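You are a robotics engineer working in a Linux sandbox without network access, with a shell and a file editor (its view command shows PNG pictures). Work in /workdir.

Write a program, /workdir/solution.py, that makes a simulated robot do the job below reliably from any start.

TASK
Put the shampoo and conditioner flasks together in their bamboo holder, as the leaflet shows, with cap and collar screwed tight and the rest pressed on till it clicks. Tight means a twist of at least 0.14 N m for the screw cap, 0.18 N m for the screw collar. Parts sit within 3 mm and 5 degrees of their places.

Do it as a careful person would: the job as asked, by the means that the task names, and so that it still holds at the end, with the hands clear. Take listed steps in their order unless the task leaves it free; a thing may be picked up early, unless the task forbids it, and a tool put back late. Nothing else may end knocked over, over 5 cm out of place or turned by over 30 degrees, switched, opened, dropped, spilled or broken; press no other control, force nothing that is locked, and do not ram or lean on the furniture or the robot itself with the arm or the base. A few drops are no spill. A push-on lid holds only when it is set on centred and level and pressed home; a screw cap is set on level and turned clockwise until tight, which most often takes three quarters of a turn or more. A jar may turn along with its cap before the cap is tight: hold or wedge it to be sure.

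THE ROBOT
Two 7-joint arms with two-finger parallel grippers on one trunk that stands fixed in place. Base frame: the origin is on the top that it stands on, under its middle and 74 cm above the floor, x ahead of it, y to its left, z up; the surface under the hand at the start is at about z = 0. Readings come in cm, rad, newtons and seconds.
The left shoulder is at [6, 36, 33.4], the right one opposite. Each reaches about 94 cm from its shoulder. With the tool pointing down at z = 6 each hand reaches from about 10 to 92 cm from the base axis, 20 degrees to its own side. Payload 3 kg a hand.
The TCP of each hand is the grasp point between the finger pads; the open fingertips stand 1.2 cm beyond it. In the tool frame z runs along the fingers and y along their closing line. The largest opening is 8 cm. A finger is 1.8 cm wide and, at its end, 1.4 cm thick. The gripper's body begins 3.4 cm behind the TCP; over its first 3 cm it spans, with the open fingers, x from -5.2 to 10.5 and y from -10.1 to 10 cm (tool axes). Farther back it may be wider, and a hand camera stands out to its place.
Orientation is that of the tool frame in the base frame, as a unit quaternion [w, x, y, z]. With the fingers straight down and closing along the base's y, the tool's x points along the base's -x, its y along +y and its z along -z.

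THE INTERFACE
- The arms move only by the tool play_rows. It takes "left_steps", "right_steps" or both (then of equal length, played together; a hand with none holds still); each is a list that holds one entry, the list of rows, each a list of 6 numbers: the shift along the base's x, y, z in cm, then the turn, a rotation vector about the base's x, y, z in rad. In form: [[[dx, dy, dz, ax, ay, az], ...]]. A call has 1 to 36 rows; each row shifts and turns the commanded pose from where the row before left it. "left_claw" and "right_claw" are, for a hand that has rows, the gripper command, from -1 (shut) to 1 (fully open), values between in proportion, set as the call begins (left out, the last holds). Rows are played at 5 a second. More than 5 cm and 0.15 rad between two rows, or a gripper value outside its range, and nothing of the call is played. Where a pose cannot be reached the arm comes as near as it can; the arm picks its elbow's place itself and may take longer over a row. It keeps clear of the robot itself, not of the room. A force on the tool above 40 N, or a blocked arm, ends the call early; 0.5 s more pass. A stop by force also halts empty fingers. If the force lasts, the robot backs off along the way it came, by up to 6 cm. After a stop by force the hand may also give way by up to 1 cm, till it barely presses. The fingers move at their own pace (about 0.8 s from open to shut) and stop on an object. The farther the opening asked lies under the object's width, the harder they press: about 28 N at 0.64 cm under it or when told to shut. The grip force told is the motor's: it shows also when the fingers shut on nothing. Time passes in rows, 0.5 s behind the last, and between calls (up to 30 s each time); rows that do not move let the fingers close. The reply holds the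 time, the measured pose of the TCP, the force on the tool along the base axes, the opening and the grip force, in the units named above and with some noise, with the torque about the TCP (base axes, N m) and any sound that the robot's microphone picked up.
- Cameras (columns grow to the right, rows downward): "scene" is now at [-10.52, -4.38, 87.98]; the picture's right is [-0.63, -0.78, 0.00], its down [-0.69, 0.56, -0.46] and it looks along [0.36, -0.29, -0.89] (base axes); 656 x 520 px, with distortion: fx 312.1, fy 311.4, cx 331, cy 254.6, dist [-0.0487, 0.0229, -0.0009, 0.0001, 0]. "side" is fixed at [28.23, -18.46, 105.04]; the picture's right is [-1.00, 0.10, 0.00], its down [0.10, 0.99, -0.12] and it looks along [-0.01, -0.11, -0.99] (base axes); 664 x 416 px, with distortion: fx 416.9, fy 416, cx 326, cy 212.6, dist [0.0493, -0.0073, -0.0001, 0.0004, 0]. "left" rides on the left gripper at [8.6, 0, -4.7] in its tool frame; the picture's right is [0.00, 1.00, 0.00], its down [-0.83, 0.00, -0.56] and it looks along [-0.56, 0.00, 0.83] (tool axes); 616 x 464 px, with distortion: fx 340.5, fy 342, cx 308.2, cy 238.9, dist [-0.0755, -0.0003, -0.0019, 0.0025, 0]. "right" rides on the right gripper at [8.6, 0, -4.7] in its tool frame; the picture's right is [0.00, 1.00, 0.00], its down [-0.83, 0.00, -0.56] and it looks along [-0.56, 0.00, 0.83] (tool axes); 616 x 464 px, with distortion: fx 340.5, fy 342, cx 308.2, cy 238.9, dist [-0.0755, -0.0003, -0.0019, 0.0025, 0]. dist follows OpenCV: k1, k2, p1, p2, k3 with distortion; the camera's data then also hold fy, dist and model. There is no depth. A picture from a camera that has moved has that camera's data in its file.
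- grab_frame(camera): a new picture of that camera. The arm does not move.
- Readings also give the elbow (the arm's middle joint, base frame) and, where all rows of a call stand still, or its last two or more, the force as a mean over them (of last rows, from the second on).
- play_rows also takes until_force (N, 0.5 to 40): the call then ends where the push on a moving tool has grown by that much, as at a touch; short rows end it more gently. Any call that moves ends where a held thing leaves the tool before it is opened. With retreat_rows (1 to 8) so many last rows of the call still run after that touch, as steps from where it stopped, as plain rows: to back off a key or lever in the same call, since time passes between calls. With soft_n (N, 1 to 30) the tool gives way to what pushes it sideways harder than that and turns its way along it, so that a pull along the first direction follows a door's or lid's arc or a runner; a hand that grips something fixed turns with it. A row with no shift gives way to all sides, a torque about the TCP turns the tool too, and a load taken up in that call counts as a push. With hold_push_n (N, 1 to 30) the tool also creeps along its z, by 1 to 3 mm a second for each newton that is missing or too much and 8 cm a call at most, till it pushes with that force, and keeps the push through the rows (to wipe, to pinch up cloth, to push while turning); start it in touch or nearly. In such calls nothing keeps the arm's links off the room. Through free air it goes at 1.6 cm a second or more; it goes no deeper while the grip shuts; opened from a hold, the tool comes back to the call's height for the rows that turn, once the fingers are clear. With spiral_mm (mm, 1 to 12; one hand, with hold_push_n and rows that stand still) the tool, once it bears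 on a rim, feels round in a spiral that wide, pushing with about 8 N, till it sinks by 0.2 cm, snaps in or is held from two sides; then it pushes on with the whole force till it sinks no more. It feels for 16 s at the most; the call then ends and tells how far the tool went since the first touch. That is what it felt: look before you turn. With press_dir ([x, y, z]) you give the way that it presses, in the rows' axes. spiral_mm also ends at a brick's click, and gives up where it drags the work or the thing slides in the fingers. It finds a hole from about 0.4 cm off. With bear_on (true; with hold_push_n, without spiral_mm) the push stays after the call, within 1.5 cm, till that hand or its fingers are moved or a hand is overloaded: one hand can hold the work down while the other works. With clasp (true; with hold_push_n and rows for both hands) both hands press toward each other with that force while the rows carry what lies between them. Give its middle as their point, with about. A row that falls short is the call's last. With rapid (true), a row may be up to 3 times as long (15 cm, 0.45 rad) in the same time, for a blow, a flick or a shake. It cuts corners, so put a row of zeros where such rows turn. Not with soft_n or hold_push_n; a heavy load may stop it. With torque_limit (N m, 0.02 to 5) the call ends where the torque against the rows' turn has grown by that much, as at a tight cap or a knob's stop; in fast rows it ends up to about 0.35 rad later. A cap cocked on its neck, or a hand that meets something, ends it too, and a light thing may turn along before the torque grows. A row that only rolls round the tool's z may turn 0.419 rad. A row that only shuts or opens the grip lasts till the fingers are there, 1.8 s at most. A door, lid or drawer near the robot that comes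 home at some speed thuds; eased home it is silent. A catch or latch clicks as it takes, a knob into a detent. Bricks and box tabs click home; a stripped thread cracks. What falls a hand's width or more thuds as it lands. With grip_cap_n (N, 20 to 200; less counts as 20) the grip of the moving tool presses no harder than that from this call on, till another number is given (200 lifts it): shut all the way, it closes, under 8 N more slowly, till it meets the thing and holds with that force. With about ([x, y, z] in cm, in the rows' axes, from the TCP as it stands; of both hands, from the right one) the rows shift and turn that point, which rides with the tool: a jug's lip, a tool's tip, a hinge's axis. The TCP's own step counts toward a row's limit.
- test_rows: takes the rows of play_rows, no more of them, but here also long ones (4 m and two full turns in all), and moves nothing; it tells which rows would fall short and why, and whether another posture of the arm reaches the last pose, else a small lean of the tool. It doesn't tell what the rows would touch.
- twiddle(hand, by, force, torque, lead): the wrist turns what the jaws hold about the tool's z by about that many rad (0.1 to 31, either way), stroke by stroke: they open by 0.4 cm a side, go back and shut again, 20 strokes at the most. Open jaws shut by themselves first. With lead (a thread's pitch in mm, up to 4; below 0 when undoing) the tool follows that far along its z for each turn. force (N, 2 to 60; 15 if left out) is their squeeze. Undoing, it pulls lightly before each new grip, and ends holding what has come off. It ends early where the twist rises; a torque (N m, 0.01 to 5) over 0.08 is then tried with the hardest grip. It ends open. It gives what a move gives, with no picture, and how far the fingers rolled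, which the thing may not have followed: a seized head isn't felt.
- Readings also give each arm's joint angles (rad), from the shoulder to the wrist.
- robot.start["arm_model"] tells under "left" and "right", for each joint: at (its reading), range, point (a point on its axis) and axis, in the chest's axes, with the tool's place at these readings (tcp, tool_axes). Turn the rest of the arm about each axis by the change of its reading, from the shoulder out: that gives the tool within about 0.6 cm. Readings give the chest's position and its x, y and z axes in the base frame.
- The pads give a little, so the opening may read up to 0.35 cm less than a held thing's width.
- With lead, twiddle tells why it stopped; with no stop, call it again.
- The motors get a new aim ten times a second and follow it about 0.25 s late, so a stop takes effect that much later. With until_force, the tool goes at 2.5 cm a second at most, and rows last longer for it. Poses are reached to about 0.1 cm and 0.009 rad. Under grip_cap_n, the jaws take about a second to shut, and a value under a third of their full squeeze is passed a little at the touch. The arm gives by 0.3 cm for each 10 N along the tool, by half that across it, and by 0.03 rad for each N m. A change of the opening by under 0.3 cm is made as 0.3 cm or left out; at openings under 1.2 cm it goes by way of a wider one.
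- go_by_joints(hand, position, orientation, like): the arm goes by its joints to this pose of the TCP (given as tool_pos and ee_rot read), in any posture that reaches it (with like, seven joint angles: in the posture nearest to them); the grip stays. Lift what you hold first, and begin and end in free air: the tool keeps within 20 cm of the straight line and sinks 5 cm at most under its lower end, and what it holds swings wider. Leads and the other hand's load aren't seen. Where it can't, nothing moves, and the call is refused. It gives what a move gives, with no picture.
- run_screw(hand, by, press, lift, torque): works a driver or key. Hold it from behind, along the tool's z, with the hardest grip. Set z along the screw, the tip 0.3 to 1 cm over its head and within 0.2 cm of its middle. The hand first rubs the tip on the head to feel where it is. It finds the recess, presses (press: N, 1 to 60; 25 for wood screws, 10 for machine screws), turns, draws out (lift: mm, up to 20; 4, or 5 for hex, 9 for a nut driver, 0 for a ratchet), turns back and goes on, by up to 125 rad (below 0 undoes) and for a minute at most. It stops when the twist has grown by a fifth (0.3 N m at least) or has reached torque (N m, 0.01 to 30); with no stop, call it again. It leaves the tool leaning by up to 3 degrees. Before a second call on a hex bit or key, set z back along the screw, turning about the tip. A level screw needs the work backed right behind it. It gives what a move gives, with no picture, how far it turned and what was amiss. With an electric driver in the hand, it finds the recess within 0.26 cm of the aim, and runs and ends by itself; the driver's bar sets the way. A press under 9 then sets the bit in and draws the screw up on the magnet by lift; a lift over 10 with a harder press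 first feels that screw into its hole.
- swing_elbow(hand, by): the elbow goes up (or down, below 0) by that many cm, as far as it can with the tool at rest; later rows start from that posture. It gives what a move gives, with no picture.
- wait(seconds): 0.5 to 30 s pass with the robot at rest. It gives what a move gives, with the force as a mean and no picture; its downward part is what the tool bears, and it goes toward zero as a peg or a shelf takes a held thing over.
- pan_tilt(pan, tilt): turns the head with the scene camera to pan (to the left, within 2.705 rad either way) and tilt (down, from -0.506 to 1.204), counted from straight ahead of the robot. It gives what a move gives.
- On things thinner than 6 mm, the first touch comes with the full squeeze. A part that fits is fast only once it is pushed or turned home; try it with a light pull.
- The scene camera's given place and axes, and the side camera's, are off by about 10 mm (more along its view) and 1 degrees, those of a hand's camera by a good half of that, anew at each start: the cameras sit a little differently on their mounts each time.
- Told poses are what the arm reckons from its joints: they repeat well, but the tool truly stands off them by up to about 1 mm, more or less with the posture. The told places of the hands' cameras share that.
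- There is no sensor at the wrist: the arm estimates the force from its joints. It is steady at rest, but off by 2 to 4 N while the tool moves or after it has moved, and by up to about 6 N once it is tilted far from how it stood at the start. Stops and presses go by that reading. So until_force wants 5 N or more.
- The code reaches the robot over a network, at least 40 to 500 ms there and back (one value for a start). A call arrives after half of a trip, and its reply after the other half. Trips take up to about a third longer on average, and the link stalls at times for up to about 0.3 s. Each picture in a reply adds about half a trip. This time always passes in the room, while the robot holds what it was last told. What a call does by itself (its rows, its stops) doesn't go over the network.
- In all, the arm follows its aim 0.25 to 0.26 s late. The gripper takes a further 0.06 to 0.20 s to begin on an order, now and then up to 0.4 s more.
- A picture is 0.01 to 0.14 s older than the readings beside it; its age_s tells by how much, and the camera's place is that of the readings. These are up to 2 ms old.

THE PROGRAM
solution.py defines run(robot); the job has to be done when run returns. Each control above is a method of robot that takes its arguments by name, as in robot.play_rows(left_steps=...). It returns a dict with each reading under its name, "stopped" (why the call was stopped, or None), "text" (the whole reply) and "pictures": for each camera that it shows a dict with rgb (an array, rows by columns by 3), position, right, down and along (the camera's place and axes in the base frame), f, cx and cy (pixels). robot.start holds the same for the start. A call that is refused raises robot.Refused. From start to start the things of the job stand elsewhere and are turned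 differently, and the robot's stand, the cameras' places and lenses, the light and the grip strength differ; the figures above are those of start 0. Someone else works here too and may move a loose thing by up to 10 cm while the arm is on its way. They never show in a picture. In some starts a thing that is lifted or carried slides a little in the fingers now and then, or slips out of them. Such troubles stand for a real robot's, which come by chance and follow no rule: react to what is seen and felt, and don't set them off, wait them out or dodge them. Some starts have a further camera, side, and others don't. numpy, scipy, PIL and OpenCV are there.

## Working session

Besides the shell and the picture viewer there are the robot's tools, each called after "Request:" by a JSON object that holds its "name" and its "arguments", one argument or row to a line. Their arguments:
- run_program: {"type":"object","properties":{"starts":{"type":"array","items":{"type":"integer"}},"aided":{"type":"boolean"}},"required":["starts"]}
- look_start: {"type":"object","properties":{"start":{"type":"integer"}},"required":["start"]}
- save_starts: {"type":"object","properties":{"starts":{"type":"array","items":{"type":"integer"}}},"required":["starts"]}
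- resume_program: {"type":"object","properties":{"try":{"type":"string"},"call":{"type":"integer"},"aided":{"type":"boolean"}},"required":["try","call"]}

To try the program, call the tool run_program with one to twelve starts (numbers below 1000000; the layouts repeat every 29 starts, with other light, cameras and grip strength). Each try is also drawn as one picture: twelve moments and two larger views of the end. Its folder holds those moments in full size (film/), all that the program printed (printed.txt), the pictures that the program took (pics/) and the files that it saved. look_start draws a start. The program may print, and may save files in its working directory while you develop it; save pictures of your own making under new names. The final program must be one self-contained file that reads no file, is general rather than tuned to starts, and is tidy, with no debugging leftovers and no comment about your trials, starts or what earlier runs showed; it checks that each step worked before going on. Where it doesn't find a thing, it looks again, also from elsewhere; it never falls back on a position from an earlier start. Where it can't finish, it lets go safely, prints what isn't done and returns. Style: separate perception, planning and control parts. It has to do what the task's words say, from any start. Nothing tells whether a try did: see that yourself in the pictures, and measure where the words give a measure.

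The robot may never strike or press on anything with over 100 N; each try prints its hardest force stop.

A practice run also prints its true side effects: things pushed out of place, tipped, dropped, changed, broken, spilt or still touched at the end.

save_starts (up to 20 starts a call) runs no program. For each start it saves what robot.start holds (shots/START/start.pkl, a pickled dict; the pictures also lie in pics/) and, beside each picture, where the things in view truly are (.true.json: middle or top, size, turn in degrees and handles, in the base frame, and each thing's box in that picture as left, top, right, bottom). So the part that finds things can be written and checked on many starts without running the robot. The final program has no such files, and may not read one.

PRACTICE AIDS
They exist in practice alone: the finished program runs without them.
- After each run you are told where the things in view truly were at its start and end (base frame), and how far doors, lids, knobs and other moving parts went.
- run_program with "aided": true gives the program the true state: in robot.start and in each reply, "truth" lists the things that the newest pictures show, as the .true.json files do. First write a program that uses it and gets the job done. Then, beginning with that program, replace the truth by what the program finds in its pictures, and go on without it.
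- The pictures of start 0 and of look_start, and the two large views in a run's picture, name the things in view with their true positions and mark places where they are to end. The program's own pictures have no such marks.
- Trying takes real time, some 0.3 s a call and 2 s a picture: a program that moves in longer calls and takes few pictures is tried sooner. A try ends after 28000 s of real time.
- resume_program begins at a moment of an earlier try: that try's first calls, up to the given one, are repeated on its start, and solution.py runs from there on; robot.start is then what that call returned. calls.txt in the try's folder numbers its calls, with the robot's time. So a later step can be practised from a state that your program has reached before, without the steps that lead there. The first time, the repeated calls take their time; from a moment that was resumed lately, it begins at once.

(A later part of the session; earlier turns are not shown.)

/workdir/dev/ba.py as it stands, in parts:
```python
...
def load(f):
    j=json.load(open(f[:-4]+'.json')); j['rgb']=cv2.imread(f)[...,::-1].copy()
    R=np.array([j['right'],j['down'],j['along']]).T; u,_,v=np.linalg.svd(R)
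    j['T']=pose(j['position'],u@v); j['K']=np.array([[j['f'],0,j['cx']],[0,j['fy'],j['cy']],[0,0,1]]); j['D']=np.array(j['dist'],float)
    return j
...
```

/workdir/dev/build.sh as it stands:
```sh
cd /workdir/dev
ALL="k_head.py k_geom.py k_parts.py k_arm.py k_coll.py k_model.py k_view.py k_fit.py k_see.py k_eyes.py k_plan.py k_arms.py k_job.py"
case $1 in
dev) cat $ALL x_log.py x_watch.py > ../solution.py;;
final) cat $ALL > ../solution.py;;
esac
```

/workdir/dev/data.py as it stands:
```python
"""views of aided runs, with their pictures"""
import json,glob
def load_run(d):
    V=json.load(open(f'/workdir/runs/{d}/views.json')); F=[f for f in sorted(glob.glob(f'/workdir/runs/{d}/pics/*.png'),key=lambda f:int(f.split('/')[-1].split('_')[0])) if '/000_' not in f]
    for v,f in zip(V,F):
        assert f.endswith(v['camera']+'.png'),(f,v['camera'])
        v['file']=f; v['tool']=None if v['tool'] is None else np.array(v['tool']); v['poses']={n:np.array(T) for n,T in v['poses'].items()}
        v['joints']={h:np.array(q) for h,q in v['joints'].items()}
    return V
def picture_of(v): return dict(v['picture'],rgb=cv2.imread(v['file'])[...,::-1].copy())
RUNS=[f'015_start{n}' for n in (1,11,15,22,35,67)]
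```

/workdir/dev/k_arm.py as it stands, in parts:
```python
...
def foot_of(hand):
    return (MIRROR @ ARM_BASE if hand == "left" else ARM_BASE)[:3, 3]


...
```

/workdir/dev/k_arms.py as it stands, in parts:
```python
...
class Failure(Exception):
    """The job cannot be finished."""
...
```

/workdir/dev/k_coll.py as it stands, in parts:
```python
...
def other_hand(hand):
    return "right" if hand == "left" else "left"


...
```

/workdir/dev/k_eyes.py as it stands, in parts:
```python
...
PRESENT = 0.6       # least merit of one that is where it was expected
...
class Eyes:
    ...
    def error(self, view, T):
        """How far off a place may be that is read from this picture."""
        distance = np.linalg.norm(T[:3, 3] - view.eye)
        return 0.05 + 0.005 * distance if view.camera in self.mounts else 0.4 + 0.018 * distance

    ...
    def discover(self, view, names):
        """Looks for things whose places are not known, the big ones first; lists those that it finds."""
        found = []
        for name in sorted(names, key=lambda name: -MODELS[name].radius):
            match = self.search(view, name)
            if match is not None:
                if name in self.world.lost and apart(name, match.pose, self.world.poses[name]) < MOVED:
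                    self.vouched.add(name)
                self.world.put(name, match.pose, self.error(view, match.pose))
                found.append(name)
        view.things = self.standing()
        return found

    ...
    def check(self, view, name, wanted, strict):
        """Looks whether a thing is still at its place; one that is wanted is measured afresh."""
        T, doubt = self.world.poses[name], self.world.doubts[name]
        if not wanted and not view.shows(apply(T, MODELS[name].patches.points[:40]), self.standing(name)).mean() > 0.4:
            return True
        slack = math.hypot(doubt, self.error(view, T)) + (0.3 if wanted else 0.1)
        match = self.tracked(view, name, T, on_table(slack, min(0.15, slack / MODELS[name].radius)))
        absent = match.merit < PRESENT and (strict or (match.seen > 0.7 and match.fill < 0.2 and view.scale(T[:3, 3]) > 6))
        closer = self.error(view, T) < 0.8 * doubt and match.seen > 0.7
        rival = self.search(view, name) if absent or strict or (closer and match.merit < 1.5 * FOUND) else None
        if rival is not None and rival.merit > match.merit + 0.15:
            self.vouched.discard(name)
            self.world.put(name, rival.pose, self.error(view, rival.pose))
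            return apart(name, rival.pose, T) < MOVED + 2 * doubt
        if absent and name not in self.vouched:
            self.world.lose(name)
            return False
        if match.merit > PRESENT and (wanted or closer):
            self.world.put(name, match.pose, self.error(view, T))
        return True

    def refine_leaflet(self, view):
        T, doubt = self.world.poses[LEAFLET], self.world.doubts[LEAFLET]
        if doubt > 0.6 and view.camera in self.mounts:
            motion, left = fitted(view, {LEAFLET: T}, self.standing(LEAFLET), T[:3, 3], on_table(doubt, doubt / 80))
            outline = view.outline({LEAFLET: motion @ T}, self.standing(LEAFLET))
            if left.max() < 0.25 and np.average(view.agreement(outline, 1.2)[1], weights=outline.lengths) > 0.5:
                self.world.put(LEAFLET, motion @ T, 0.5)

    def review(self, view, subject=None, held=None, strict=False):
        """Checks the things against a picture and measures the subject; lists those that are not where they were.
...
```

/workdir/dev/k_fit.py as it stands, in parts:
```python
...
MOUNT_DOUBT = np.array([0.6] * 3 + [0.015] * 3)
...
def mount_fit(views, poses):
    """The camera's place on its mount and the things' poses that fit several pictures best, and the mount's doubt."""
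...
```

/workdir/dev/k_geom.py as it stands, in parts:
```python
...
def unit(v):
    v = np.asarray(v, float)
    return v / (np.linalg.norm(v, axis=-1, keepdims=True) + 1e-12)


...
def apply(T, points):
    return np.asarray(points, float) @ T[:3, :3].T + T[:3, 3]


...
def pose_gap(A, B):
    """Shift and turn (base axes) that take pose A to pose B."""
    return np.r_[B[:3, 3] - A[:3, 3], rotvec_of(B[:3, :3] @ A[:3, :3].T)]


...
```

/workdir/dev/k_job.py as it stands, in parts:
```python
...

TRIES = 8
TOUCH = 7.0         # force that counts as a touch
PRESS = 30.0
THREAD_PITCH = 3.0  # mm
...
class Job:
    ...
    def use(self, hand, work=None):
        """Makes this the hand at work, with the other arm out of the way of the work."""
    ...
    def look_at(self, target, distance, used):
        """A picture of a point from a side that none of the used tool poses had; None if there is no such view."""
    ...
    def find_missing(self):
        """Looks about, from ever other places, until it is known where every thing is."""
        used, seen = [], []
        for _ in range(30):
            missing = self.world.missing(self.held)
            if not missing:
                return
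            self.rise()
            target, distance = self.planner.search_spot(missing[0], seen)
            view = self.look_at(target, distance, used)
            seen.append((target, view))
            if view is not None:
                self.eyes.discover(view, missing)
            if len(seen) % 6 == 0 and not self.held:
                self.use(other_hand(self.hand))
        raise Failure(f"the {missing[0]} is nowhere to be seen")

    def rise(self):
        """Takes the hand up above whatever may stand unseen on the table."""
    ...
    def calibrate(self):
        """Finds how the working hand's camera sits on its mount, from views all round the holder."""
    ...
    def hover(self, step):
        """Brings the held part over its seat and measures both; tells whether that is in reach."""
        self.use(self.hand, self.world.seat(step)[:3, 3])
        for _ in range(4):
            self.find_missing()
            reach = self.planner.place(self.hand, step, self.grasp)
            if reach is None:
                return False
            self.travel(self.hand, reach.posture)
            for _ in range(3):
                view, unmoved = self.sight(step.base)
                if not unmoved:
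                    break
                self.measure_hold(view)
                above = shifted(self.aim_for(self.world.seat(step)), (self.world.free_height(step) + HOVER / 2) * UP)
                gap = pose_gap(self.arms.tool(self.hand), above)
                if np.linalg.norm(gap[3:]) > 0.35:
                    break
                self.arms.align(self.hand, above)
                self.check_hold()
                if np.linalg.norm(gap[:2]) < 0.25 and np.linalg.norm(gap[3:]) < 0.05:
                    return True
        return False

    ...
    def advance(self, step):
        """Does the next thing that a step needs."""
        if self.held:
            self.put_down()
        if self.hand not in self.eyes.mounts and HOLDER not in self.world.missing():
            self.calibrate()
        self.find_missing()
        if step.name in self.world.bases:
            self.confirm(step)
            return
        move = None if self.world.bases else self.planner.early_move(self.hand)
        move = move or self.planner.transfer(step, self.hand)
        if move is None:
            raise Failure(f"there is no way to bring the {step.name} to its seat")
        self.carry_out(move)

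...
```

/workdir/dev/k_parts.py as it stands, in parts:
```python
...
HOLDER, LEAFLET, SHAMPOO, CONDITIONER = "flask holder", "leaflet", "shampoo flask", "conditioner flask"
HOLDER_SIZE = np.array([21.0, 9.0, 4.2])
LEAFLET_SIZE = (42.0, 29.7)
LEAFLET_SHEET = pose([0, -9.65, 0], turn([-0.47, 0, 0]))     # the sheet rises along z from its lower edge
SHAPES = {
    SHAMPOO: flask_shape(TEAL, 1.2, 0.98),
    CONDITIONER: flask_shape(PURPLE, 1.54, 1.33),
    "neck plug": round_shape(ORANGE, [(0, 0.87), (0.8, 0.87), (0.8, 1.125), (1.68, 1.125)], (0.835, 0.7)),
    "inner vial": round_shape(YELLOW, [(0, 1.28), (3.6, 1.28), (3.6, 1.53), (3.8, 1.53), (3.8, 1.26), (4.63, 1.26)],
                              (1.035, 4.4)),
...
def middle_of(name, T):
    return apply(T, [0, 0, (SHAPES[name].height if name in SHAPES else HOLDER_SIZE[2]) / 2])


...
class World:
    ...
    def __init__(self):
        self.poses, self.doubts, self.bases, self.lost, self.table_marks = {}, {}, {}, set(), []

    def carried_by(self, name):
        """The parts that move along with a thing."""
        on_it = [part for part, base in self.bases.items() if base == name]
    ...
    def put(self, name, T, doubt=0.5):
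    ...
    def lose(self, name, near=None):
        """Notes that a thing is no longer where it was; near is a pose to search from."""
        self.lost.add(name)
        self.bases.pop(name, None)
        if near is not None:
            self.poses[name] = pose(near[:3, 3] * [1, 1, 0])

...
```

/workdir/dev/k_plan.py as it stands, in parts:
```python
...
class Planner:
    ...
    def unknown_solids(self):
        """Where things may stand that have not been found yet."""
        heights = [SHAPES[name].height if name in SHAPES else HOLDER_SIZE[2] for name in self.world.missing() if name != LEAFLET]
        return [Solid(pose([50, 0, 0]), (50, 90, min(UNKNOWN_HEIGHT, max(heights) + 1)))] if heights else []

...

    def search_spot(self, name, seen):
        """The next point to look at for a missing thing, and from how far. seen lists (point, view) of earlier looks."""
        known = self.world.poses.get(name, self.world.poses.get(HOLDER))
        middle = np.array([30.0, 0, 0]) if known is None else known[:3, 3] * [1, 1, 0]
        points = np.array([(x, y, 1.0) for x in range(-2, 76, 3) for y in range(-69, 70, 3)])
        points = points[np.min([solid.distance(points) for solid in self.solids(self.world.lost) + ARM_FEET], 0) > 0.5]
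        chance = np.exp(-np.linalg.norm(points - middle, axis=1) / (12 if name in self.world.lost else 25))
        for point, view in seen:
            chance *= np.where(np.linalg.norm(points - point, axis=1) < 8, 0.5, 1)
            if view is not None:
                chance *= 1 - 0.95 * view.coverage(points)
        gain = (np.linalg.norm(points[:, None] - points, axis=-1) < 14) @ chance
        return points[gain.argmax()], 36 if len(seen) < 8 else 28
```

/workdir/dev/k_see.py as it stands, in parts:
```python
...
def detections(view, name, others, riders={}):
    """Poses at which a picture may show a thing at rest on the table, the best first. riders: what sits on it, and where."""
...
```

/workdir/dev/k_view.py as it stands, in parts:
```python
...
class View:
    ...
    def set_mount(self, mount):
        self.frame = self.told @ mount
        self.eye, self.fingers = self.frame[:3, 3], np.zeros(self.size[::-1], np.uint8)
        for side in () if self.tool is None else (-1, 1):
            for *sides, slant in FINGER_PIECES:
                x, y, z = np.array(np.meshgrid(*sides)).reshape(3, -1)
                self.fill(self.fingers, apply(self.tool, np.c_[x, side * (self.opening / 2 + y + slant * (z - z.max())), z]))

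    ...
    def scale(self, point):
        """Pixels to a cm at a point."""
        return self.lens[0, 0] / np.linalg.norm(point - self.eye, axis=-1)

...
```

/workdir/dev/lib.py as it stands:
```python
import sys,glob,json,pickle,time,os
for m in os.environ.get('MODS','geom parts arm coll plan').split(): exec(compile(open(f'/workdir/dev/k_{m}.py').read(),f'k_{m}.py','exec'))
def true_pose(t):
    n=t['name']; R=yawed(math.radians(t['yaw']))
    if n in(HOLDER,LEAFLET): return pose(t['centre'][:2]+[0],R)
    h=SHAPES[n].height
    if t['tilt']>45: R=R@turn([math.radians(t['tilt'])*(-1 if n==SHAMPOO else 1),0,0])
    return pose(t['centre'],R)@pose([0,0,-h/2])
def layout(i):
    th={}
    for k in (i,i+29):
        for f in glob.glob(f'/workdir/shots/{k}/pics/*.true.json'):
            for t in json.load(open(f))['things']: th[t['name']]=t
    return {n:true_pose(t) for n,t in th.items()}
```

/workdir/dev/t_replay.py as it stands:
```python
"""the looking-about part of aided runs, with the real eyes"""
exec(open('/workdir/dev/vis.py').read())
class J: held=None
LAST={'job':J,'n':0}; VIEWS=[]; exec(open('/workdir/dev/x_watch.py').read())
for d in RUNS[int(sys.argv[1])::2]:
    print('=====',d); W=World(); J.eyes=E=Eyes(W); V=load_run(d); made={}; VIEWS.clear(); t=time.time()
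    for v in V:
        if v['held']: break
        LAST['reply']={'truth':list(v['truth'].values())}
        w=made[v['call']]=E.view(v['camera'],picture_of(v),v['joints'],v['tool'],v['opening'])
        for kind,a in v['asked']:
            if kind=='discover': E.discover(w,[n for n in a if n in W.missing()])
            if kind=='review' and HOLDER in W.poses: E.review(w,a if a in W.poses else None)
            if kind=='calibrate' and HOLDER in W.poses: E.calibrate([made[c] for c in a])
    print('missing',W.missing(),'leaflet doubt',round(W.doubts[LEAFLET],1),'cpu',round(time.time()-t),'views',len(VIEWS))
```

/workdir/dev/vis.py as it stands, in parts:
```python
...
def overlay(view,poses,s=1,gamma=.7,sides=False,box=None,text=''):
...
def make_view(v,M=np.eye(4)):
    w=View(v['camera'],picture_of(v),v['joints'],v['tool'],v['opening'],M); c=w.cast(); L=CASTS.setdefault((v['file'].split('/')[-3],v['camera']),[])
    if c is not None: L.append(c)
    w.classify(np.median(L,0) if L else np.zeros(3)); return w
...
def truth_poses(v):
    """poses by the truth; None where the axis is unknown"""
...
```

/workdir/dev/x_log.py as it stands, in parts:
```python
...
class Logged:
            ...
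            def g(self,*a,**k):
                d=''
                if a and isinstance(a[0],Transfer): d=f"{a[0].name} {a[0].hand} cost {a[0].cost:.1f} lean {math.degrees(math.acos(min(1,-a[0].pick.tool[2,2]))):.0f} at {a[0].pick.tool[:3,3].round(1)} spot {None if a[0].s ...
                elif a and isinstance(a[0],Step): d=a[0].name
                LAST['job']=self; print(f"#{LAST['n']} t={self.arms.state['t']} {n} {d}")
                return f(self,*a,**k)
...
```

```bash
cd /workdir/dev; cat > /tmp/g.py <<'E'
exec(open('/workdir/dev/vis.py').read())
ims=[]
for d,i,n,others in (('015_start35',2,'tall flask top',CONDITIONER),('015_start11',3,'short flask top',SHAMPOO)):
    V=load_run(d); v=V[i]; [make_view(u) for u in V[2:i]]; w=make_view(v); P=truth_poses(v); O={k:P[k] for k in (HOLDER,LEAFLET) if k in P}
    r=detections(w,n,O); print(d,n,[(middle_of(n,m.pose).round(0).tolist(),round(m.seen,2),round(m.fill,2),round(m.merit,2)) for m in r[:3]])
    q=detections(w,others,O); print('  ',others,[(middle_of(others,m.pose).round(0).tolist(),round(m.seen,2),round(m.fill,2),round(m.merit,2)) for m in q[:3]], v['truth'].get(others,{}).get('centre'))
    ims.append(overlay(w,{n:r[0].pose}))
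cv2.imwrite('/tmp/g.png',np.hstack(ims))
E
python3 /tmp/g.py
```

```text
015_start35 tall flask top [([67.0, -46.0, 3.0], np.float64(0.53), np.float64(1.0), np.float64(1.39)), ([67.0, -46.0, 3.0], np.float64(0.53), np.float64(1.0), np.float64(1.38)), ([67.0, -46.0, 3.0], np.float64(0.52), np.float64(1.0), np.float64(1.34))]
   conditioner flask [([64.0, -42.0, 8.0], np.float64(0.5), np.float64(0.79), np.float64(1.09)), ([64.0, -42.0, 8.0], np.float64(0.5), np.float64(0.77), np.float64(1.06)), ([64.0, -42.0, 8.0], np.float64(0.48), np.float64(0.77), np.float64(1.06))] [64.1, -41.9, 7.6]
015_start11 short flask top [([26.0, -12.0, 1.0], np.float64(0.77), np.float64(0.87), np.float64(0.96)), ([26.0, -12.0, 1.0], np.float64(0.77), np.float64(0.87), np.float64(0.94)), ([26.0, -12.0, 1.0], np.float64(0.7), np.float64(0.83), np.float64(0.72))]
   shampoo flask [([27.0, -14.0, 8.0], np.float64(0.3), np.float64(0.64), np.float64(0.51)), ([27.0, -14.0, 8.0], np.float64(0.3), np.float64(0.61), np.float64(0.48)), ([26.0, -14.0, 8.0], np.float64(0.4), np.float64(0.58), np.float64(0.46))] [26.0, -15.9, 7.6]
```

View /tmp/g.png

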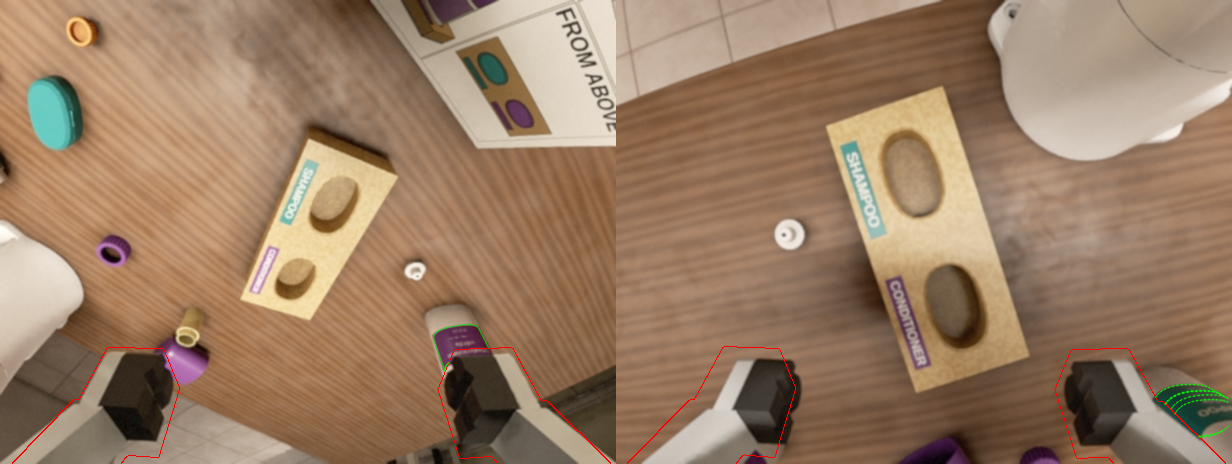

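```bash
cd /workdir/dev; cat > sub.py <<'E'
def sub(f,*pairs):
    f='/workdir/dev/'+f; s=open(f).read()
    for a,b in pairs:
        assert s.count(a)==1,(f,a,s.count(a))
        s=s.replace(a,b)
    open(f,'w').write(s)
E
python3 - <<'E'
from sub import sub
sub('k_parts.py',
("""set(), []

    def carried_by""","""set(), []
        self.unsure = {}    # things that have been seen from one place only, and that place

    def carried_by"""),
("""        self.bases.pop(name, None)
""","""        self.bases.pop(name, None)
        self.unsure.pop(name, None)
"""))
sub('k_eyes.py',
("""                self.world.put(name, match.pose, self.error(view, match.pose))
                found.append(name)
""","""                self.world.put(name, match.pose, self.error(view, match.pose))
                self.world.unsure[name] = view.eye
                found.append(name)
"""),
("""        absent = match.merit < PRESENT and (strict or (match.seen > 0.7 and match.fill < 0.2 and view.scale(T[:3, 3]) > 6))
""","""        plain = match.seen > 0.7 and view.scale(T[:3, 3]) > 6
        if plain and name in self.world.unsure and unit(view.eye - T[:3, 3]) @ unit(self.world.unsure[name] - T[:3, 3]) < 0.95:
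            del self.world.unsure[name]
            strict = strict or match.merit < PRESENT
        absent = match.merit < PRESENT and (strict or (plain and match.fill < 0.2))
"""),
("""                self.world.put(LEAFLET, motion @ T, 0.5)
""","""                self.world.put(LEAFLET, motion @ T, 0.5)
                self.world.unsure.pop(LEAFLET, None)
"""))
sub('k_plan.py',
("""        heights = [SHAPES[name].height if name in SHAPES else HOLDER_SIZE[2] for name in self.world.missing() if name != LEAFLET]
""","""        names = [name for name in [*self.world.missing(), *self.world.unsure] if name != LEAFLET]
        heights = [SHAPES[name].height if name in SHAPES else HOLDER_SIZE[2] for name in names]
"""),
("""    def search_spot(self""","""    def telling_spot(self, name):
        \"\"\"The point to look at for a second sight of a thing: its middle, or the leaflet's nearer lower corner.\"\"\"
        T = self.world.poses[name]
        if name != LEAFLET:
            return middle_of(name, T)
        corners = apply(T @ LEAFLET_SHEET, [(side * LEAFLET_SIZE[0] / 2, 0, 2) for side in (-1, 1)])
        return min(corners, key=lambda corner: np.linalg.norm(corner - foot_of(self.wall_hand)))

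    def search_spot(self"""))
sub('k_job.py',
("""        used, seen = [], []
        for _ in range(30):
            missing = self.world.missing(self.held)
            if not missing:
                return
            self.rise()
            target, distance = self.planner.search_spot(missing[0], seen)
            view = self.look_at(target, distance, used)
            seen.append((target, view))
            if view is not None:
                self.eyes.discover(view, missing)
            if len(seen) % 6 == 0 and not self.held:
                self.use(other_hand(self.hand))
        raise Failure(f"the {missing[0]} is nowhere to be seen")
""","""        used, seen, checked = [], [], []
        while len(seen) < SEARCH_LOOKS:
            if self.hand not in self.eyes.mounts and HOLDER not in self.world.missing():
                self.calibrate()
            missing = self.world.missing(self.held)
            unsure = [name for name in self.world.unsure if checked.count(name) < 3]
            if not missing and not unsure:
                self.world.unsure.clear()
                return
            self.rise()
            if unsure and (not missing or len(seen) > 3):
                checked.append(unsure[0])
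                view = self.look_at(self.planner.telling_spot(unsure[0]), 30, used)
            else:
                target, distance = self.planner.search_spot(missing[0], seen)
                view = self.look_at(target, distance, used)
                seen.append((target, view))
                if len(seen) % 6 == 0 and not self.held:
                    self.use(other_hand(self.hand))
            if view is not None:
                self.eyes.review(view, None, self.held)
        raise Failure(f"the {missing[0]} is nowhere to be seen")
"""),
("""        if self.hand not in self.eyes.mounts and HOLDER not in self.world.missing():
            self.calibrate()
        self.find_missing()
        if step.name in""","""        self.find_missing()
        if step.name in"""),
("TRIES = 8\n","TRIES = 8\nSEARCH_LOOKS = 30\n"))
E
sed -i "s/print('missing',W.missing(),/print('missing',W.missing(),'unsure',list(W.unsure),/" t_replay.py
(python3 t_replay.py 0 > /tmp/r0.txt 2>&1 & python3 t_replay.py 1 > /tmp/r1.txt 2>&1; wait); cat /tmp/r0.txt /tmp/r1.txt | grep -E "===|BAD|LOST|MOVED|missing|Error|line" | cut -c1-200; bash build.sh dev
```

```text
===== 015_start1
missing ['conditioner flask', 'oval compartment'] unsure ['inner vial', 'shampoo flask'] leaflet doubt 0.5 cpu 21 views 8
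===== 015_start15
   v2 found screw cap [18.8 14.3  1.5] tilt 90 err [-0.26  0.09  0.27] tilt 90 yaw 0 BAD
missing ['nozzle insert'] unsure ['conditioner flask'] leaflet doubt 0.5 cpu 21 views 8
===== 015_start35
   v1 found flask holder [ 48.3 -28.8   2.1] tilt 0 err [ 3.79 -1.59  0.  ] tilt 0 yaw 1 BAD
   v2 found tall flask top [ 66.5 -46.2   2.1] tilt 90 err [42.02  4.24 -0.02] tilt -0 yaw 74 BAD
missing ['screw cap', 'oval compartment'] unsure ['tall flask top', 'conditioner flask', 'shampoo flask'] leaflet doubt 0.5 cpu 19 views 8
===== 015_start11
   v3 found short flask top [ 26.2 -11.7   1.2] tilt 0 err [-18.75   2.35   0.02] tilt 0 yaw -61 BAD
missing ['shampoo flask', 'neck plug', 'inner vial', 'screw cap', 'oval compartment'] unsure ['leaflet', 'conditioner flask', 'short flask top'] leaflet doubt 2.4 cpu 17 views 8
===== 015_start22
missing [] unsure ['conditioner flask', 'oval compartment', 'nozzle insert'] leaflet doubt 0.5 cpu 14 views 11
===== 015_start67
missing ['screw cap'] unsure ['shampoo flask'] leaflet doubt 0.5 cpu 14 views 8
```

Request:
{"name": "run_program", "arguments": {
  "starts": [35,11],
  "aided": true
}}

```text
start 35: the program ran to its end; ended at 905 s after 445 calls; force stops 0; side effects: none; picture: runs/016_start35/film.png
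truly, at the start (base frame, cm): flask holder middle [44.5, -27.2, 2.1], turned -113.0 degrees; shampoo flask middle [29.3, 2.6, 7.6], turned -5.0 degrees; conditioner flask middle [64.1, -41.9, 7.6], turned -169.0 degrees; inner vial middle [28.2, -42.3, 2.4], turned -53.0 degrees; neck plug middle [24.9, -7.0, 0.9], turned -25.0 degrees; screw cap middle [12.6, -9.3, 1.2], turned -32.0 degrees; oval compartment middle [7.6, -18.8, 2.1], turned 13.0 degrees; short flask top middle [19.7, -13.9, 1.2], turned 79.0 degrees; nozzle insert middle [57.7, -33.3, 1.0], turned -106.0 degrees; screw collar middle [20.4, -30.6, 0.9], turned 67.0 degrees; tall flask top middle [24.5, -50.4, 2.1], turned -140.0 degrees; leaflet middle [53.6, 4.0, 13.3], turned -46.0 degrees
truly, at the end (base frame, cm): flask holder middle [44.5, -27.2, 2.1], turned -113.0 degrees; shampoo flask middle [46.9, -22.6, 8.9], turned -112.0 degrees; conditioner flask middle [42.8, -32.2, 8.9], turned -113.0 degrees; inner vial middle [42.8, -32.2, 15.1], turned -61.0 degrees; neck plug middle [46.9, -22.6, 16.4], turned -21.0 degrees; screw cap middle [46.9, -22.6, 16.4], turned -61.0 degrees; oval compartment middle [46.9, -22.6, 16.8], turned 69.0 degrees; short flask top middle [46.9, -22.6, 19.3], turned 69.0 degrees; nozzle insert middle [42.8, -32.2, 17.9], turned -93.0 degrees; screw collar middle [42.8, -32.2, 16.0], turned 108.0 degrees; tall flask top middle [42.8, -32.2, 17.3], turned -112.0 degrees
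ask top by [ 0.05 -0.01  0.01] err [-0.02 -0.01 -0.02] tilt 0 yaw 0
#386 t=799.4 carry_out tall flask top right cost 12.2 lean 2 at [ 34.1 -11.    2.1] spot None
   v78 sight tall flask top by [ 0.08  0.02 -0.02] err [-0.01  0.01 -0.02] tilt 0 yaw -1
  #391 play_rows right {'until_force': 14.0} t=816.4 p=[34.04, -11.01, 2.11] F=[-1.3, 0.4, 2.2] o=7.96  
   v79 sight tall flask top by [ 0.24  0.13 -0.05] err [ 0.06  0.15 -0.02] tilt 0 yaw -4
#396 t=821.8 fit tall flask top
   v80 sight conditioner flask by [0. 0. 0.] err [ 0.1  -0.05 -0.05] tilt 1 yaw -0
   v80 held tall flask top by [ 0.16  0.02 -0.08] [-5. -1. -4.] err [-0.02 -0.04 -0.03] tilt 0 yaw -0
   v81 sight conditioner flask by [0. 0. 0.] err [ 0.1  -0.05 -0.05] tilt 1 yaw -0
   v81 held tall flask top by [-0.01 -0.    0.02] [-2.  0. -1.] err [ 0.01 -0.04 -0.1 ] tilt 2 yaw -2
  #412 play_rows right {'until_force': 7.0} t=850.3 p=[42.9, -32.14, 18.24] F=[-0.6, 2.3, 5.7] o=6.78 stopped in row 20 TOUCH 
  #413 play_rows right {'hold_push_n': 30.0} t=852.0 p=[42.91, -32.17, 17.86] F=[-2.0, 2.5, 24.9] o=6.8  ['heard: snap']
#415 t=855.2 confirm tall flask top
   v82 rise tall flask top 0.01 true [14.1, 20.5] tilt 0 err [ 0.04 -0.04 -0.03] tilt 0 yaw -1
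#416 t=855.2 carry_out short flask top left cost 1.5 lean 0 at [ 19.7 -13.9   1.7] spot None
   v83 sight short flask top by [0.04 0.1  0.04] err [0.01 0.07 0.02] tilt 0 yaw 1
  #424 play_rows left {'until_force': 14.0} t=873.2 p=[19.62, -13.88, 1.65] F=[-0.3, -1.2, 1.5] o=5.5  
   v84 sight short flask top by [-0.02 -0.08 -0.11] err [-0.01 -0.01  0.02] tilt 0 yaw -5
#428 t=877.8 fit short flask top
   v85 sight shampoo flask by [-0.15  0.2   0.05] err [ 0.    0.02 -0.05] tilt 0 yaw 1
   v85 held short flask top by [ 0.04  0.01 -0.03] [0. 2. 1.] err [ 0.01  0.05 -0.01] tilt 2 yaw 1
   v86 sight shampoo flask by [-0.02  0.02 -0.01] err [-0.02  0.02 -0.07] tilt 0 yaw 0
   v86 held short flask top by [-0.   -0.01 -0.  ] [ 0. -0.  1.] err [-0.02  0.02  0.04] tilt -2 yaw -1
  #440 play_rows left {'until_force': 7.0} t=896.6 p=[46.84, -22.66, 19.96] F=[-1.0, -0.7, 2.0] o=4.16 stopped in row 11 TOUCH 
  #441 play_rows left {'hold_push_n': 30.0} t=898.3 p=[47.03, -22.8, 19.77] F=[-2.8, 2.6, 28.1] o=4.18  ['heard: snap']
#443 t=901.5 confirm short flask top
   v87 rise short flask top 0.17 true [18.1, 20.5] tilt 0 err [-0.04  0.04  0.01] tilt 0 yaw -1
#444 t=901.5 withdraw 
Both flasks are put together in their holder.
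cpu 113 robot time 905.0 views 88 calls 445

start 11: the program ran to its end; ended at 522 s after 267 calls; force stops 0; side effects: none; picture: runs/016_start11/film.png
truly, at the start (base frame, cm): flask holder middle [24.8, -40.7, 2.1], turned 48.0 degrees; shampoo flask middle [26.0, -15.9, 7.6], turned 116.0 degrees; conditioner flask middle [48.3, -45.8, 7.6], turned -85.0 degrees; inner vial middle [65.7, -38.0, 2.4], turned 116.0 degrees; neck plug middle [31.9, 0.9, 0.9], turned -17.0 degrees; screw cap middle [36.4, -7.8, 1.2], turned -33.0 degrees; oval compartment middle [16.0, -2.0, 2.1], turned 156.0 degrees; short flask top middle [45.0, -14.0, 1.2], turned -2.0 degrees; nozzle insert middle [30.2, -51.1, 1.0], turned -57.0 degrees; screw collar middle [37.7, -21.5, 0.9], turned -12.0 degrees; tall flask top middle [43.0, -29.0, 2.1], turned 151.0 degrees; leaflet middle [56.1, 0.8, 13.3], turned -39.0 degrees
truly, at the end (base frame, cm): flask holder middle [28.5, -34.6, 2.1], turned 49.0 degrees; shampoo flask middle [24.7, -38.3, 8.9], turned -131.0 degrees; conditioner flask middle [31.6, -30.4, 8.9], turned 48.0 degrees; inner vial middle [57.5, -17.1, 1.5], turned -166.0 degrees; neck plug middle [24.7, -38.3, 16.4], turned 177.0 degrees; screw cap middle [39.5, -8.9, 1.2], turned -49.0 degrees; oval compartment middle [16.0, -2.0, 2.1], turned 156.0 degrees; short flask top middle [45.0, -14.0, 1.2], turned -2.0 degrees; nozzle insert middle [30.2, -51.1, 1.0], turned -57.0 degrees; screw collar middle [37.7, -21.5, 0.9], turned -12.0 degrees; tall flask top middle [43.8, -27.9, 2.1], turned -180.0 degrees
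oner flask by [-0.17  0.01  0.15] [-1. -0. -0.] err [-0.2  -0.24 -0.28] tilt 1 yaw 2
  #205 play_rows right {'until_force': 7.0} t=404.3 p=[31.43, -30.47, 13.53] F=[0.4, -2.0, -2.5] o=4.2 stopped in row 16 TOUCH 
#207 t=406.5 confirm conditioner flask
   v54 rise conditioner flask -0.17 true [1.3, 16.4] tilt 0 err [ 0.02 -0.13 -0.09] tilt 0 yaw 2
#208 t=406.5 carry_out neck plug left cost 2.7 lean 0 at [31.5  1.4  2.1] spot None
   v55 sight neck plug by [ 0.02 -0.04 -0.  ] err [ 0.05  0.03 -0.06] tilt 0 yaw 0
  #216 play_rows left {'until_force': 14.0} t=424.1 p=[31.63, 1.4, 2.2] F=[-1.2, 0.6, 3.7] o=3.81  
   v56 sight neck plug by [ 0.09  0.05 -0.22] err [ 0.13  0.08 -0.06] tilt 0 yaw 0
#220 t=427.7 fit neck plug
   v57 sight shampoo flask by [-0.24  0.25 -0.02] err [ 0.02 -0.05 -0.02] tilt 0 yaw 0
   v57 held neck plug by [-0.01 -0.    0.07] [-0.  1. -0.] err [ 0.03 -0.05 -0.05] tilt 1 yaw 0
   v58 sight shampoo flask by [-0.02  0.    0.  ] err [-0.01 -0.05 -0.08] tilt 0 yaw 0
   v58 held neck plug by [ 0.06  0.   -0.03] [-0.  0. -0.] err [ 0.03  0.02 -0.06] tilt -1 yaw 0
  #241 play_rows left {'until_force': 7.0} t=463.1 p=[24.69, -38.31, 17.84] F=[-1.1, 1.4, 2.5] o=2.21 stopped in row 9 TOUCH 
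  #242 play_rows left {'hold_push_n': 30.0} t=464.8 p=[24.73, -38.44, 17.64] F=[0.3, 3.9, 28.9] o=2.21  ['heard: snap']
#244 t=467.9 confirm neck plug
   v59 rise neck plug -0.1 true [15.5, 17.2] tilt 0 err [ 0.02  0.02 -0.03] tilt 0 yaw 0
#245 t=467.9 carry_out inner vial right cost 4.4 lean 0 at [ 65.8 -38.    5.2] spot [30. -4.  0.]
   v60 sight inner vial by [-0.04 -0.3  -0.02] err [ 0.07 -0.25 -0.08] tilt 0 yaw 0
  #253 play_rows right {'until_force': 14.0} t=493.2 p=[65.78, -38.2, 5.11] F=[-1.2, 0.6, -0.5] o=4.59  
   v61 sight inner vial by [-0.36 -0.19  0.06] err [-0.29 -0.44 -0.08] tilt 0 yaw 0 BAD
#258 t=498.6 put_down 
  #259 play_rows right {} t=501.3 p=[59.6, -23.52, 12.2] F=[-1.1, 1.1, -0.1] o=0.0 stopped in row 10 (right hand): the held thing left the tool; the commanded pose is now the measured one 
inner vial: the inner vial slipped out of the fingers
#260 t=502.5 look_at 
#262 t=504.2 look_at 
   v63 found inner vial [ 57.  -16.7   1.4] tilt 86 err [-0.53  0.42 -0.06] tilt 0 yaw 0 BAD
#264 t=509.1 look_at 
Stopped: there is no way to bring the inner vial to its seat.
#266 t=511.8 withdraw 
Not done: inner vial, screw cap, nozzle insert, screw collar, oval compartment, tall flask top, short flask top
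cpu 126 robot time 521.6 views 65 calls 267
```

```bash
cd /workdir; grep -v "^  #" runs/016_start11/printed.txt | cut -c1-160 | head -120
```

```text
#0 t=0.0 survey 
   v0 found leaflet [53.3  3.4  2.1] tilt 0 err [-2.8  2.6] yaw 0.5
   v1 found flask holder [ 22.6 -38.3   2.1] tilt 0 err [-2.23  2.37  0.  ] tilt 0 yaw 1
#6 t=10.3 calibrate 
#6 t=10.3 look_at 
   v2 found shampoo flask [ 26.2 -16.2   7.5] tilt 0 err [ 0.19 -0.3  -0.09] tilt 0 yaw -0
   v2 found tall flask top [ 43.3 -29.3   2.1] tilt 90 err [ 0.28 -0.28 -0.02] tilt -0 yaw -0
   v2 found screw collar [ 49.3 -49.4   1.8] tilt 90 err [ 11.65 -27.92   0.91] tilt 90 yaw 0 BAD
   v2 found nozzle insert [ 30.5 -51.7   1. ] tilt 0 err [ 0.33 -0.64 -0.03] tilt 0 yaw 0
#8 t=13.5 look_at 
#11 t=25.1 look_at 
   v4 found conditioner flask [ 49.1 -46.3   7.5] tilt 0 err [ 0.81 -0.55 -0.09] tilt 0 yaw 1
#15 t=33.2 look_at 
#15 t=33.2 look_at 
   mount left [-0.203 -0.101 -0.088  0.002 -0.004 -0.004] holder err [0.08 0.07 0.  ] tilt 0 yaw 0
#18 t=40.1 look_at 
#22 t=52.7 look_at 
   v7 found short flask top [ 45.1 -14.    1.2] tilt 0 err [0.06 0.04 0.02] tilt 0 yaw 0
   v7 found screw cap [36.5 -7.8  1.1] tilt 0 err [ 0.06  0.02 -0.07] tilt 0 yaw 0
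   v7 found neck plug [31.9  0.9  0.8] tilt 0 err [ 0.03 -0.01 -0.06] tilt 0 yaw 0
   v7 leaflet refined err [-0.   0.6] yaw -0.0
#24 t=58.3 look_at 
   v8 found inner vial [ 65.8 -37.9   2.3] tilt 0 err [ 0.1   0.08 -0.08] tilt 0 yaw 0
#26 t=66.6 look_at 
   v9 found oval compartment [16.  -1.9  2.1] tilt 90 err [0.   0.06 0.  ] tilt -0 yaw 1
#28 t=71.4 look_at 
#30 t=77.2 look_at 
#32 t=78.7 look_at 
#34 t=80.1 look_at 
#36 t=84.3 look_at 
#38 t=90.0 look_at 
#40 t=91.4 look_at 
#42 t=92.7 carry_out tall flask top left cost 1.0 lean 0 at [ 43.  -28.9   2.7] spot [ 44.  -31.2   2.1]
   v17 sight tall flask top by [-0.03 -0.09  0.  ] err [-0.01  0.02 -0.02] tilt -0 yaw -0
   v18 sight tall flask top by [-0.02 -0.13 -0.  ] err [-0.03 -0.12 -0.02] tilt -0 yaw -0
#52 t=125.9 put_down 
   v19 held tall flask top by [-0.03  0.05  0.11] [-4.  1. -2.] err [ 0.04 -0.18 -0.22] tilt -1 yaw 2
   v20 sight tall flask top by [-0.28  0.09 -0.05] err [ 0.07 -0.01 -0.02] tilt 0 yaw -0
#59 t=133.5 carry_out flask holder left cost 2.3 lean 0 at [ 30.8 -33.3   3.4] spot [ 28.4 -34.6   0. ]
   v21 sight flask holder by [ 0.02 -0.05  0.  ] err [0.1  0.02 0.  ] tilt 0 yaw 1
   v22 sight flask holder by [-0.04  0.07 -0.  ] err [0.06 0.09 0.  ] tilt 0 yaw 0
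   v23 sight flask holder by [ 0.19 -0.02  0.01] err [ 0.11 -0.    0.  ] tilt 0 yaw -0
#73 t=172.2 carry_out shampoo flask left cost 1.2 lean 20 at [ 26.  -15.9  12.2] spot None
   v24 sight shampoo flask by [ 0.09 -0.1  -0.  ] err [ 0.1  -0.12 -0.09] tilt 0 yaw 0
   v25 sight shampoo flask by [-0.03  0.07 -0.  ] err [ 0.07 -0.05 -0.09] tilt 0 yaw -0
#84 t=192.6 fit shampoo flask
shampoo flask: the shampoo flask slipped out of the fingers
#85 t=193.8 look_at 
   v26 found shampoo flask [ 26.  -15.8   7.5] tilt 0 err [ 0.06  0.01 -0.09] tilt 0 yaw -0
#87 t=195.7 look_at 
#89 t=199.7 carry_out shampoo flask left cost 1.2 lean 20 at [ 26.  -15.8  12.2] spot None
   v28 sight shampoo flask by [-0.   -0.01  0.  ] err [ 0.06 -0.   -0.09] tilt 0 yaw -0
   v29 sight shampoo flask by [-0.03  0.07 -0.  ] err [ 0.03  0.06 -0.09] tilt 0 yaw -0
#98 t=217.4 fit shampoo flask
shampoo flask: the shampoo flask slipped out of the fingers
#103 t=225.2 look_at 
#105 t=226.5 look_at 
   v31 found shampoo flask [33.3 -6.8  2. ] tilt 89 err [ 0.03 -0.02  0.05] tilt 0 yaw -0
   v31 MOVED screw cap by [ 3.1 -1.1  0.   0.   0.  -0.1] err [-0.01 -0.   -0.06] tilt 0 yaw 0
#107 t=230.6 look_at 
#109 t=237.2 carry_out shampoo flask left cost 15.2 lean 0 at [32.2 -9.3  2.6] spot [ 21.5 -13.8   1.9]
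   v33 sight shampoo flask by [0.05 0.12 0.01] err [0.05 0.12 0.05] tilt 0 yaw 0
   v34 sight shampoo flask by [ 0.01 -0.02 -0.01] err [0.1  0.08 0.05] tilt 0 yaw -0
#118 t=258.9 put_down 
   v35 held shampoo flask by [-0.03  0.01 -0.03] [-4. -1.  0.] err [-0.04 -0.03  0.08] tilt 1 yaw -0
   v36 sight shampoo flask by [0.04 0.04 0.  ] err [0.03 0.05 0.05] tilt -0 yaw -0
#126 t=269.0 carry_out shampoo flask left cost 5.6 lean 15 at [28.4 -9.8  2.6] spot [ 24. -16.   0.]
   v37 sight shampoo flask by [ 0.04  0.04 -0.  ] err [0.08 0.07 0.05] tilt -0 yaw -0
   v38 sight shampoo flask by [-0.06 -0.08  0.  ] err [0.01 0.01 0.05] tilt -0 yaw -0
#136 t=288.9 put_down 
   v39 held shampoo flask by [0.04 0.   0.13] [-4.  1.  2.] err [-0.13  0.08 -0.03] tilt 0 yaw -0
   v40 sight shampoo flask by [0.34 0.   0.  ] err [ 0.04  0.   -0.09] tilt 0 yaw 0
#147 t=305.7 carry_out shampoo flask left cost 1.1 lean 20 at [ 24.3 -16.   12.2] spot None
   v41 sight shampoo flask by [ 0.01 -0.1  -0.01] err [ 0.05 -0.1  -0.09] tilt 0 yaw -0
   v42 sight shampoo flask by [-0.05  0.08 -0.01] err [ 0.   -0.02 -0.09] tilt 0 yaw -1
#157 t=323.2 fit shampoo flask
   v43 sight flask holder by [-0.12 -0.01  0.  ] err [-0.01 -0.01  0.  ] tilt 0 yaw -0
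   v43 held shampoo flask by [ 0.02 -0.04 -0.09] [ 0. -0.  0.] err [ 0.02  0.09 -0.02] tilt 1 yaw -0
   v44 sight flask holder by [ 0.03  0.01 -0.  ] err [ 0.02 -0.    0.  ] tilt 0 yaw -0
   v44 held shampoo flask by [-0.01 -0.    0.02] [-0.  0.  0.] err [ 0.03  0.08 -0.  ] tilt 0 yaw -0
#170 t=342.1 confirm shampoo flask
   v45 rise shampoo flask 0.02 true [1.3, 16.4] tilt 0 err [ 0.04 -0.   -0.09] tilt 0 yaw -0
#171 t=342.1 carry_out conditioner flask right cost 2.9 lean 48 at [ 48.4 -46.   12.2] spot None
#174 t=354.6 calibrate 
#174 t=354.6 look_at 
#176 t=356.6 look_at 
#178 t=362.2 look_at 
#180 t=364.4 look_at 
   mount right [ 0.286 -0.206 -0.634 -0.012  0.017 -0.025] holder err [ 0.06 -0.14  0.  ] tilt 0 yaw 1
#182 t=369.9 carry_out conditioner flask right cost 1.6 lean 48 at [ 48.4 -46.   12.2] spot None
   v50 MOVED screw collar by [-12.9  26.6  -1.8  -1.4   0.9   0.9] err [-0.41 -0.98 -0.05] tilt 0 yaw 0 BAD
   v50 sight conditioner flask by [-0.29  0.18  0.  ] err [-0.18  0.03 -0.09] tilt 0 yaw 1
conditioner flask: things have moved about the conditioner flask
#185 t=374.8 carry_out conditioner flask right cost 1.6 lean 48 at [ 48.1 -45.8  12.2] spot None
   v51 sight conditioner flask by [-0.02  0.01  0.01] err [-0.2   0.04 -0.09] tilt 0 yaw 2
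   v52 sight conditioner flask by [0.13 0.13 0.03] err [-0.07  0.17 -0.09] tilt 0 yaw 3
#195 t=387.4 fit conditioner flask
   v53 sight flask holder by [-0.07  0.05  0.  ] err [-0.  -0.1  0. ] tilt 0 yaw 1
   v53 held conditioner flask by [-0.17  0.01  0.15] [-1. -0. -0.] err [-0.2  -0.24 -0.28] tilt 1 yaw 2
#207 t=406.5 confirm conditioner flask
   v54 rise conditioner flask -0.17 true [1.3, 16.4] tilt 0 err [ 0.02 -0.13 -0.09] tilt 0 yaw 2
#208 t=406.5 carry_out neck plug left cost 2.7 lean 0 at [31.5  1.4  2.1] spot None
   v55 sight neck plug by [ 0.02 -0.04 -0.  ] err [ 0.05  0.03 -0.06] tilt 0 yaw 0
   v56 sight neck plug by [ 0.09  0.05 -0.22] err [ 0.13  0.08 -0.06] tilt 0 yaw 0
#220 t=427.7 fit neck plug
   v57 sight shampoo flask by [-0.24  0.25 -0.02] err [ 0.02 -0.05 -0.02] tilt 0 yaw 0
   v57 held neck plug by [-0.01 -0.    0.07] [-0.  1. -0.] err [ 0.03 -0.05 -0.05] tilt 1 yaw 0
   v58 sight shampoo flask by [-0.02  0.    0.  ] err [-0.01 -0.05 -0.08] tilt 0 yaw 0
   v58 held neck plug by [ 0.06  0.   -0.03] [-0.  0. -0.] err [ 0.03  0.02 -0.06] tilt -1 yaw 0
#244 t=467.9 confirm neck plug
   v59 rise neck plug -0.1 true [15.5, 17.2] tilt 0 err [ 0.02  0.02 -0.03] tilt 0 yaw 0
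#245 t=467.9 carry_out inner vial right cost 4.4 lean 0 at [ 65.8 -38.    5.2] spot [30. -4.  0.]
   v60 sight inner vial by [-0.04 -0.3  -0.02] err [ 0.07 -0.25 -0.08] tilt 0 yaw 0
   v61 sight inner vial by [-0.36 -0.19  0.06] err [-0.29 -0.44 -0.08] tilt 0 yaw 0 BAD
#258 t=498.6 put_down 
inner vial: the inner vial slipped out of the fingers
#260 t=502.5 look_at 
#262 t=504.2 look_at 
   v63 found inner vial [ 57.  -16.7   1.4] tilt 86 err [-0.53  0.42 -0.06] tilt 0 yaw 0 BAD
#264 t=509.1 look_at 
```

View /workdir/runs/016_start11/film.png

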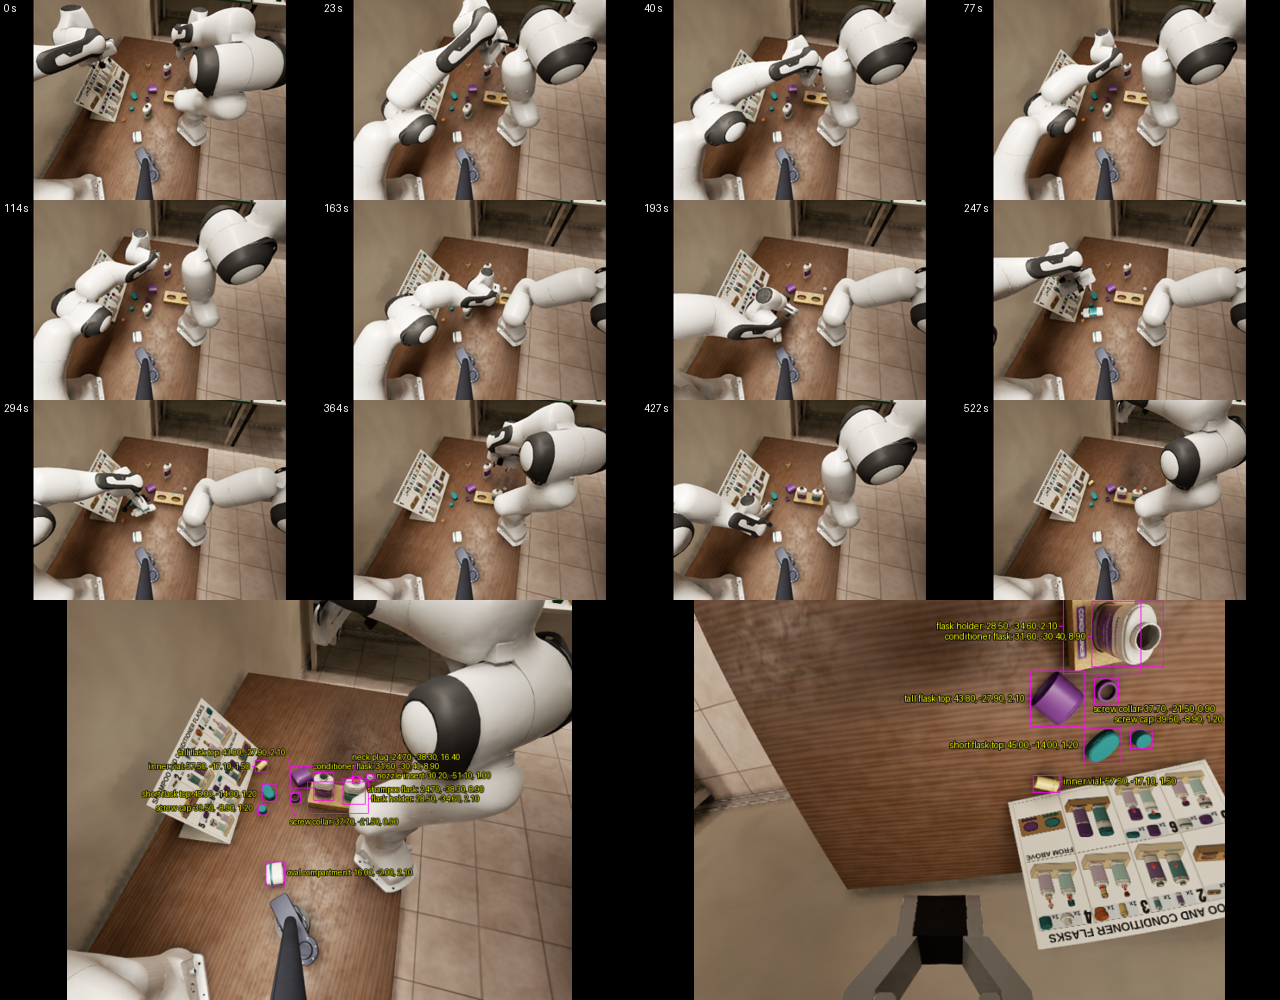

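```bash
cd /workdir/dev; cat > /tmp/c.py <<'E'
exec(open('/workdir/dev/vis.py').read())
MO=pickle.load(open('/tmp/mounts.pkl','rb')); print(pose_gap(np.eye(4),MO['015_start11','right']),pose_gap(np.eye(4),MO['015_start11','left']))
V=load_run('016_start11'); v=V[49]; print(v['asked']); ids=[a for k,a,*_ in v['asked'] if k=='calibrate'][0]
W=[make_view(V[i]) for i in ids]; P={n:v['poses'][n] for n in (HOLDER,SHAMPOO)}
for w in W: print(w.eye.round(0),w.frame[:3,2].round(2))
m,now,doubt=mount_fit(W,P); print(pose_gap(np.eye(4),m),doubt/MOUNT_DOUBT)
for w in W: w.set_mount(m)
cv2.imwrite('/tmp/g.png',np.vstack([np.hstack([overlay(w,now) for w in W[:2]]),np.hstack([overlay(w,now) for w in W[2:4]])]))
E
python3 /tmp/c.py
```

```text
[ 0.453  0.127 -0.981 -0.001  0.016  0.   ] [-0.184 -0.106 -0.085  0.001 -0.005 -0.003]
[['review', None, False], ['calibrate', [46, 47, 48, 49]], ['review', None, False]]
[ 27. -35.  40.] [ 0.05 -0.   -1.  ]
[ 49. -35.  20.] [-0.75 -0.   -0.66]
[ 41. -56.  24.] [-0.37  0.65 -0.66]
[ 28. -34.  26.] [ 0.04 -0.03 -1.  ]
[ 0.282 -0.22  -0.62  -0.012  0.017 -0.025] [0.034 0.026 0.029 0.052 0.061 0.124]
```

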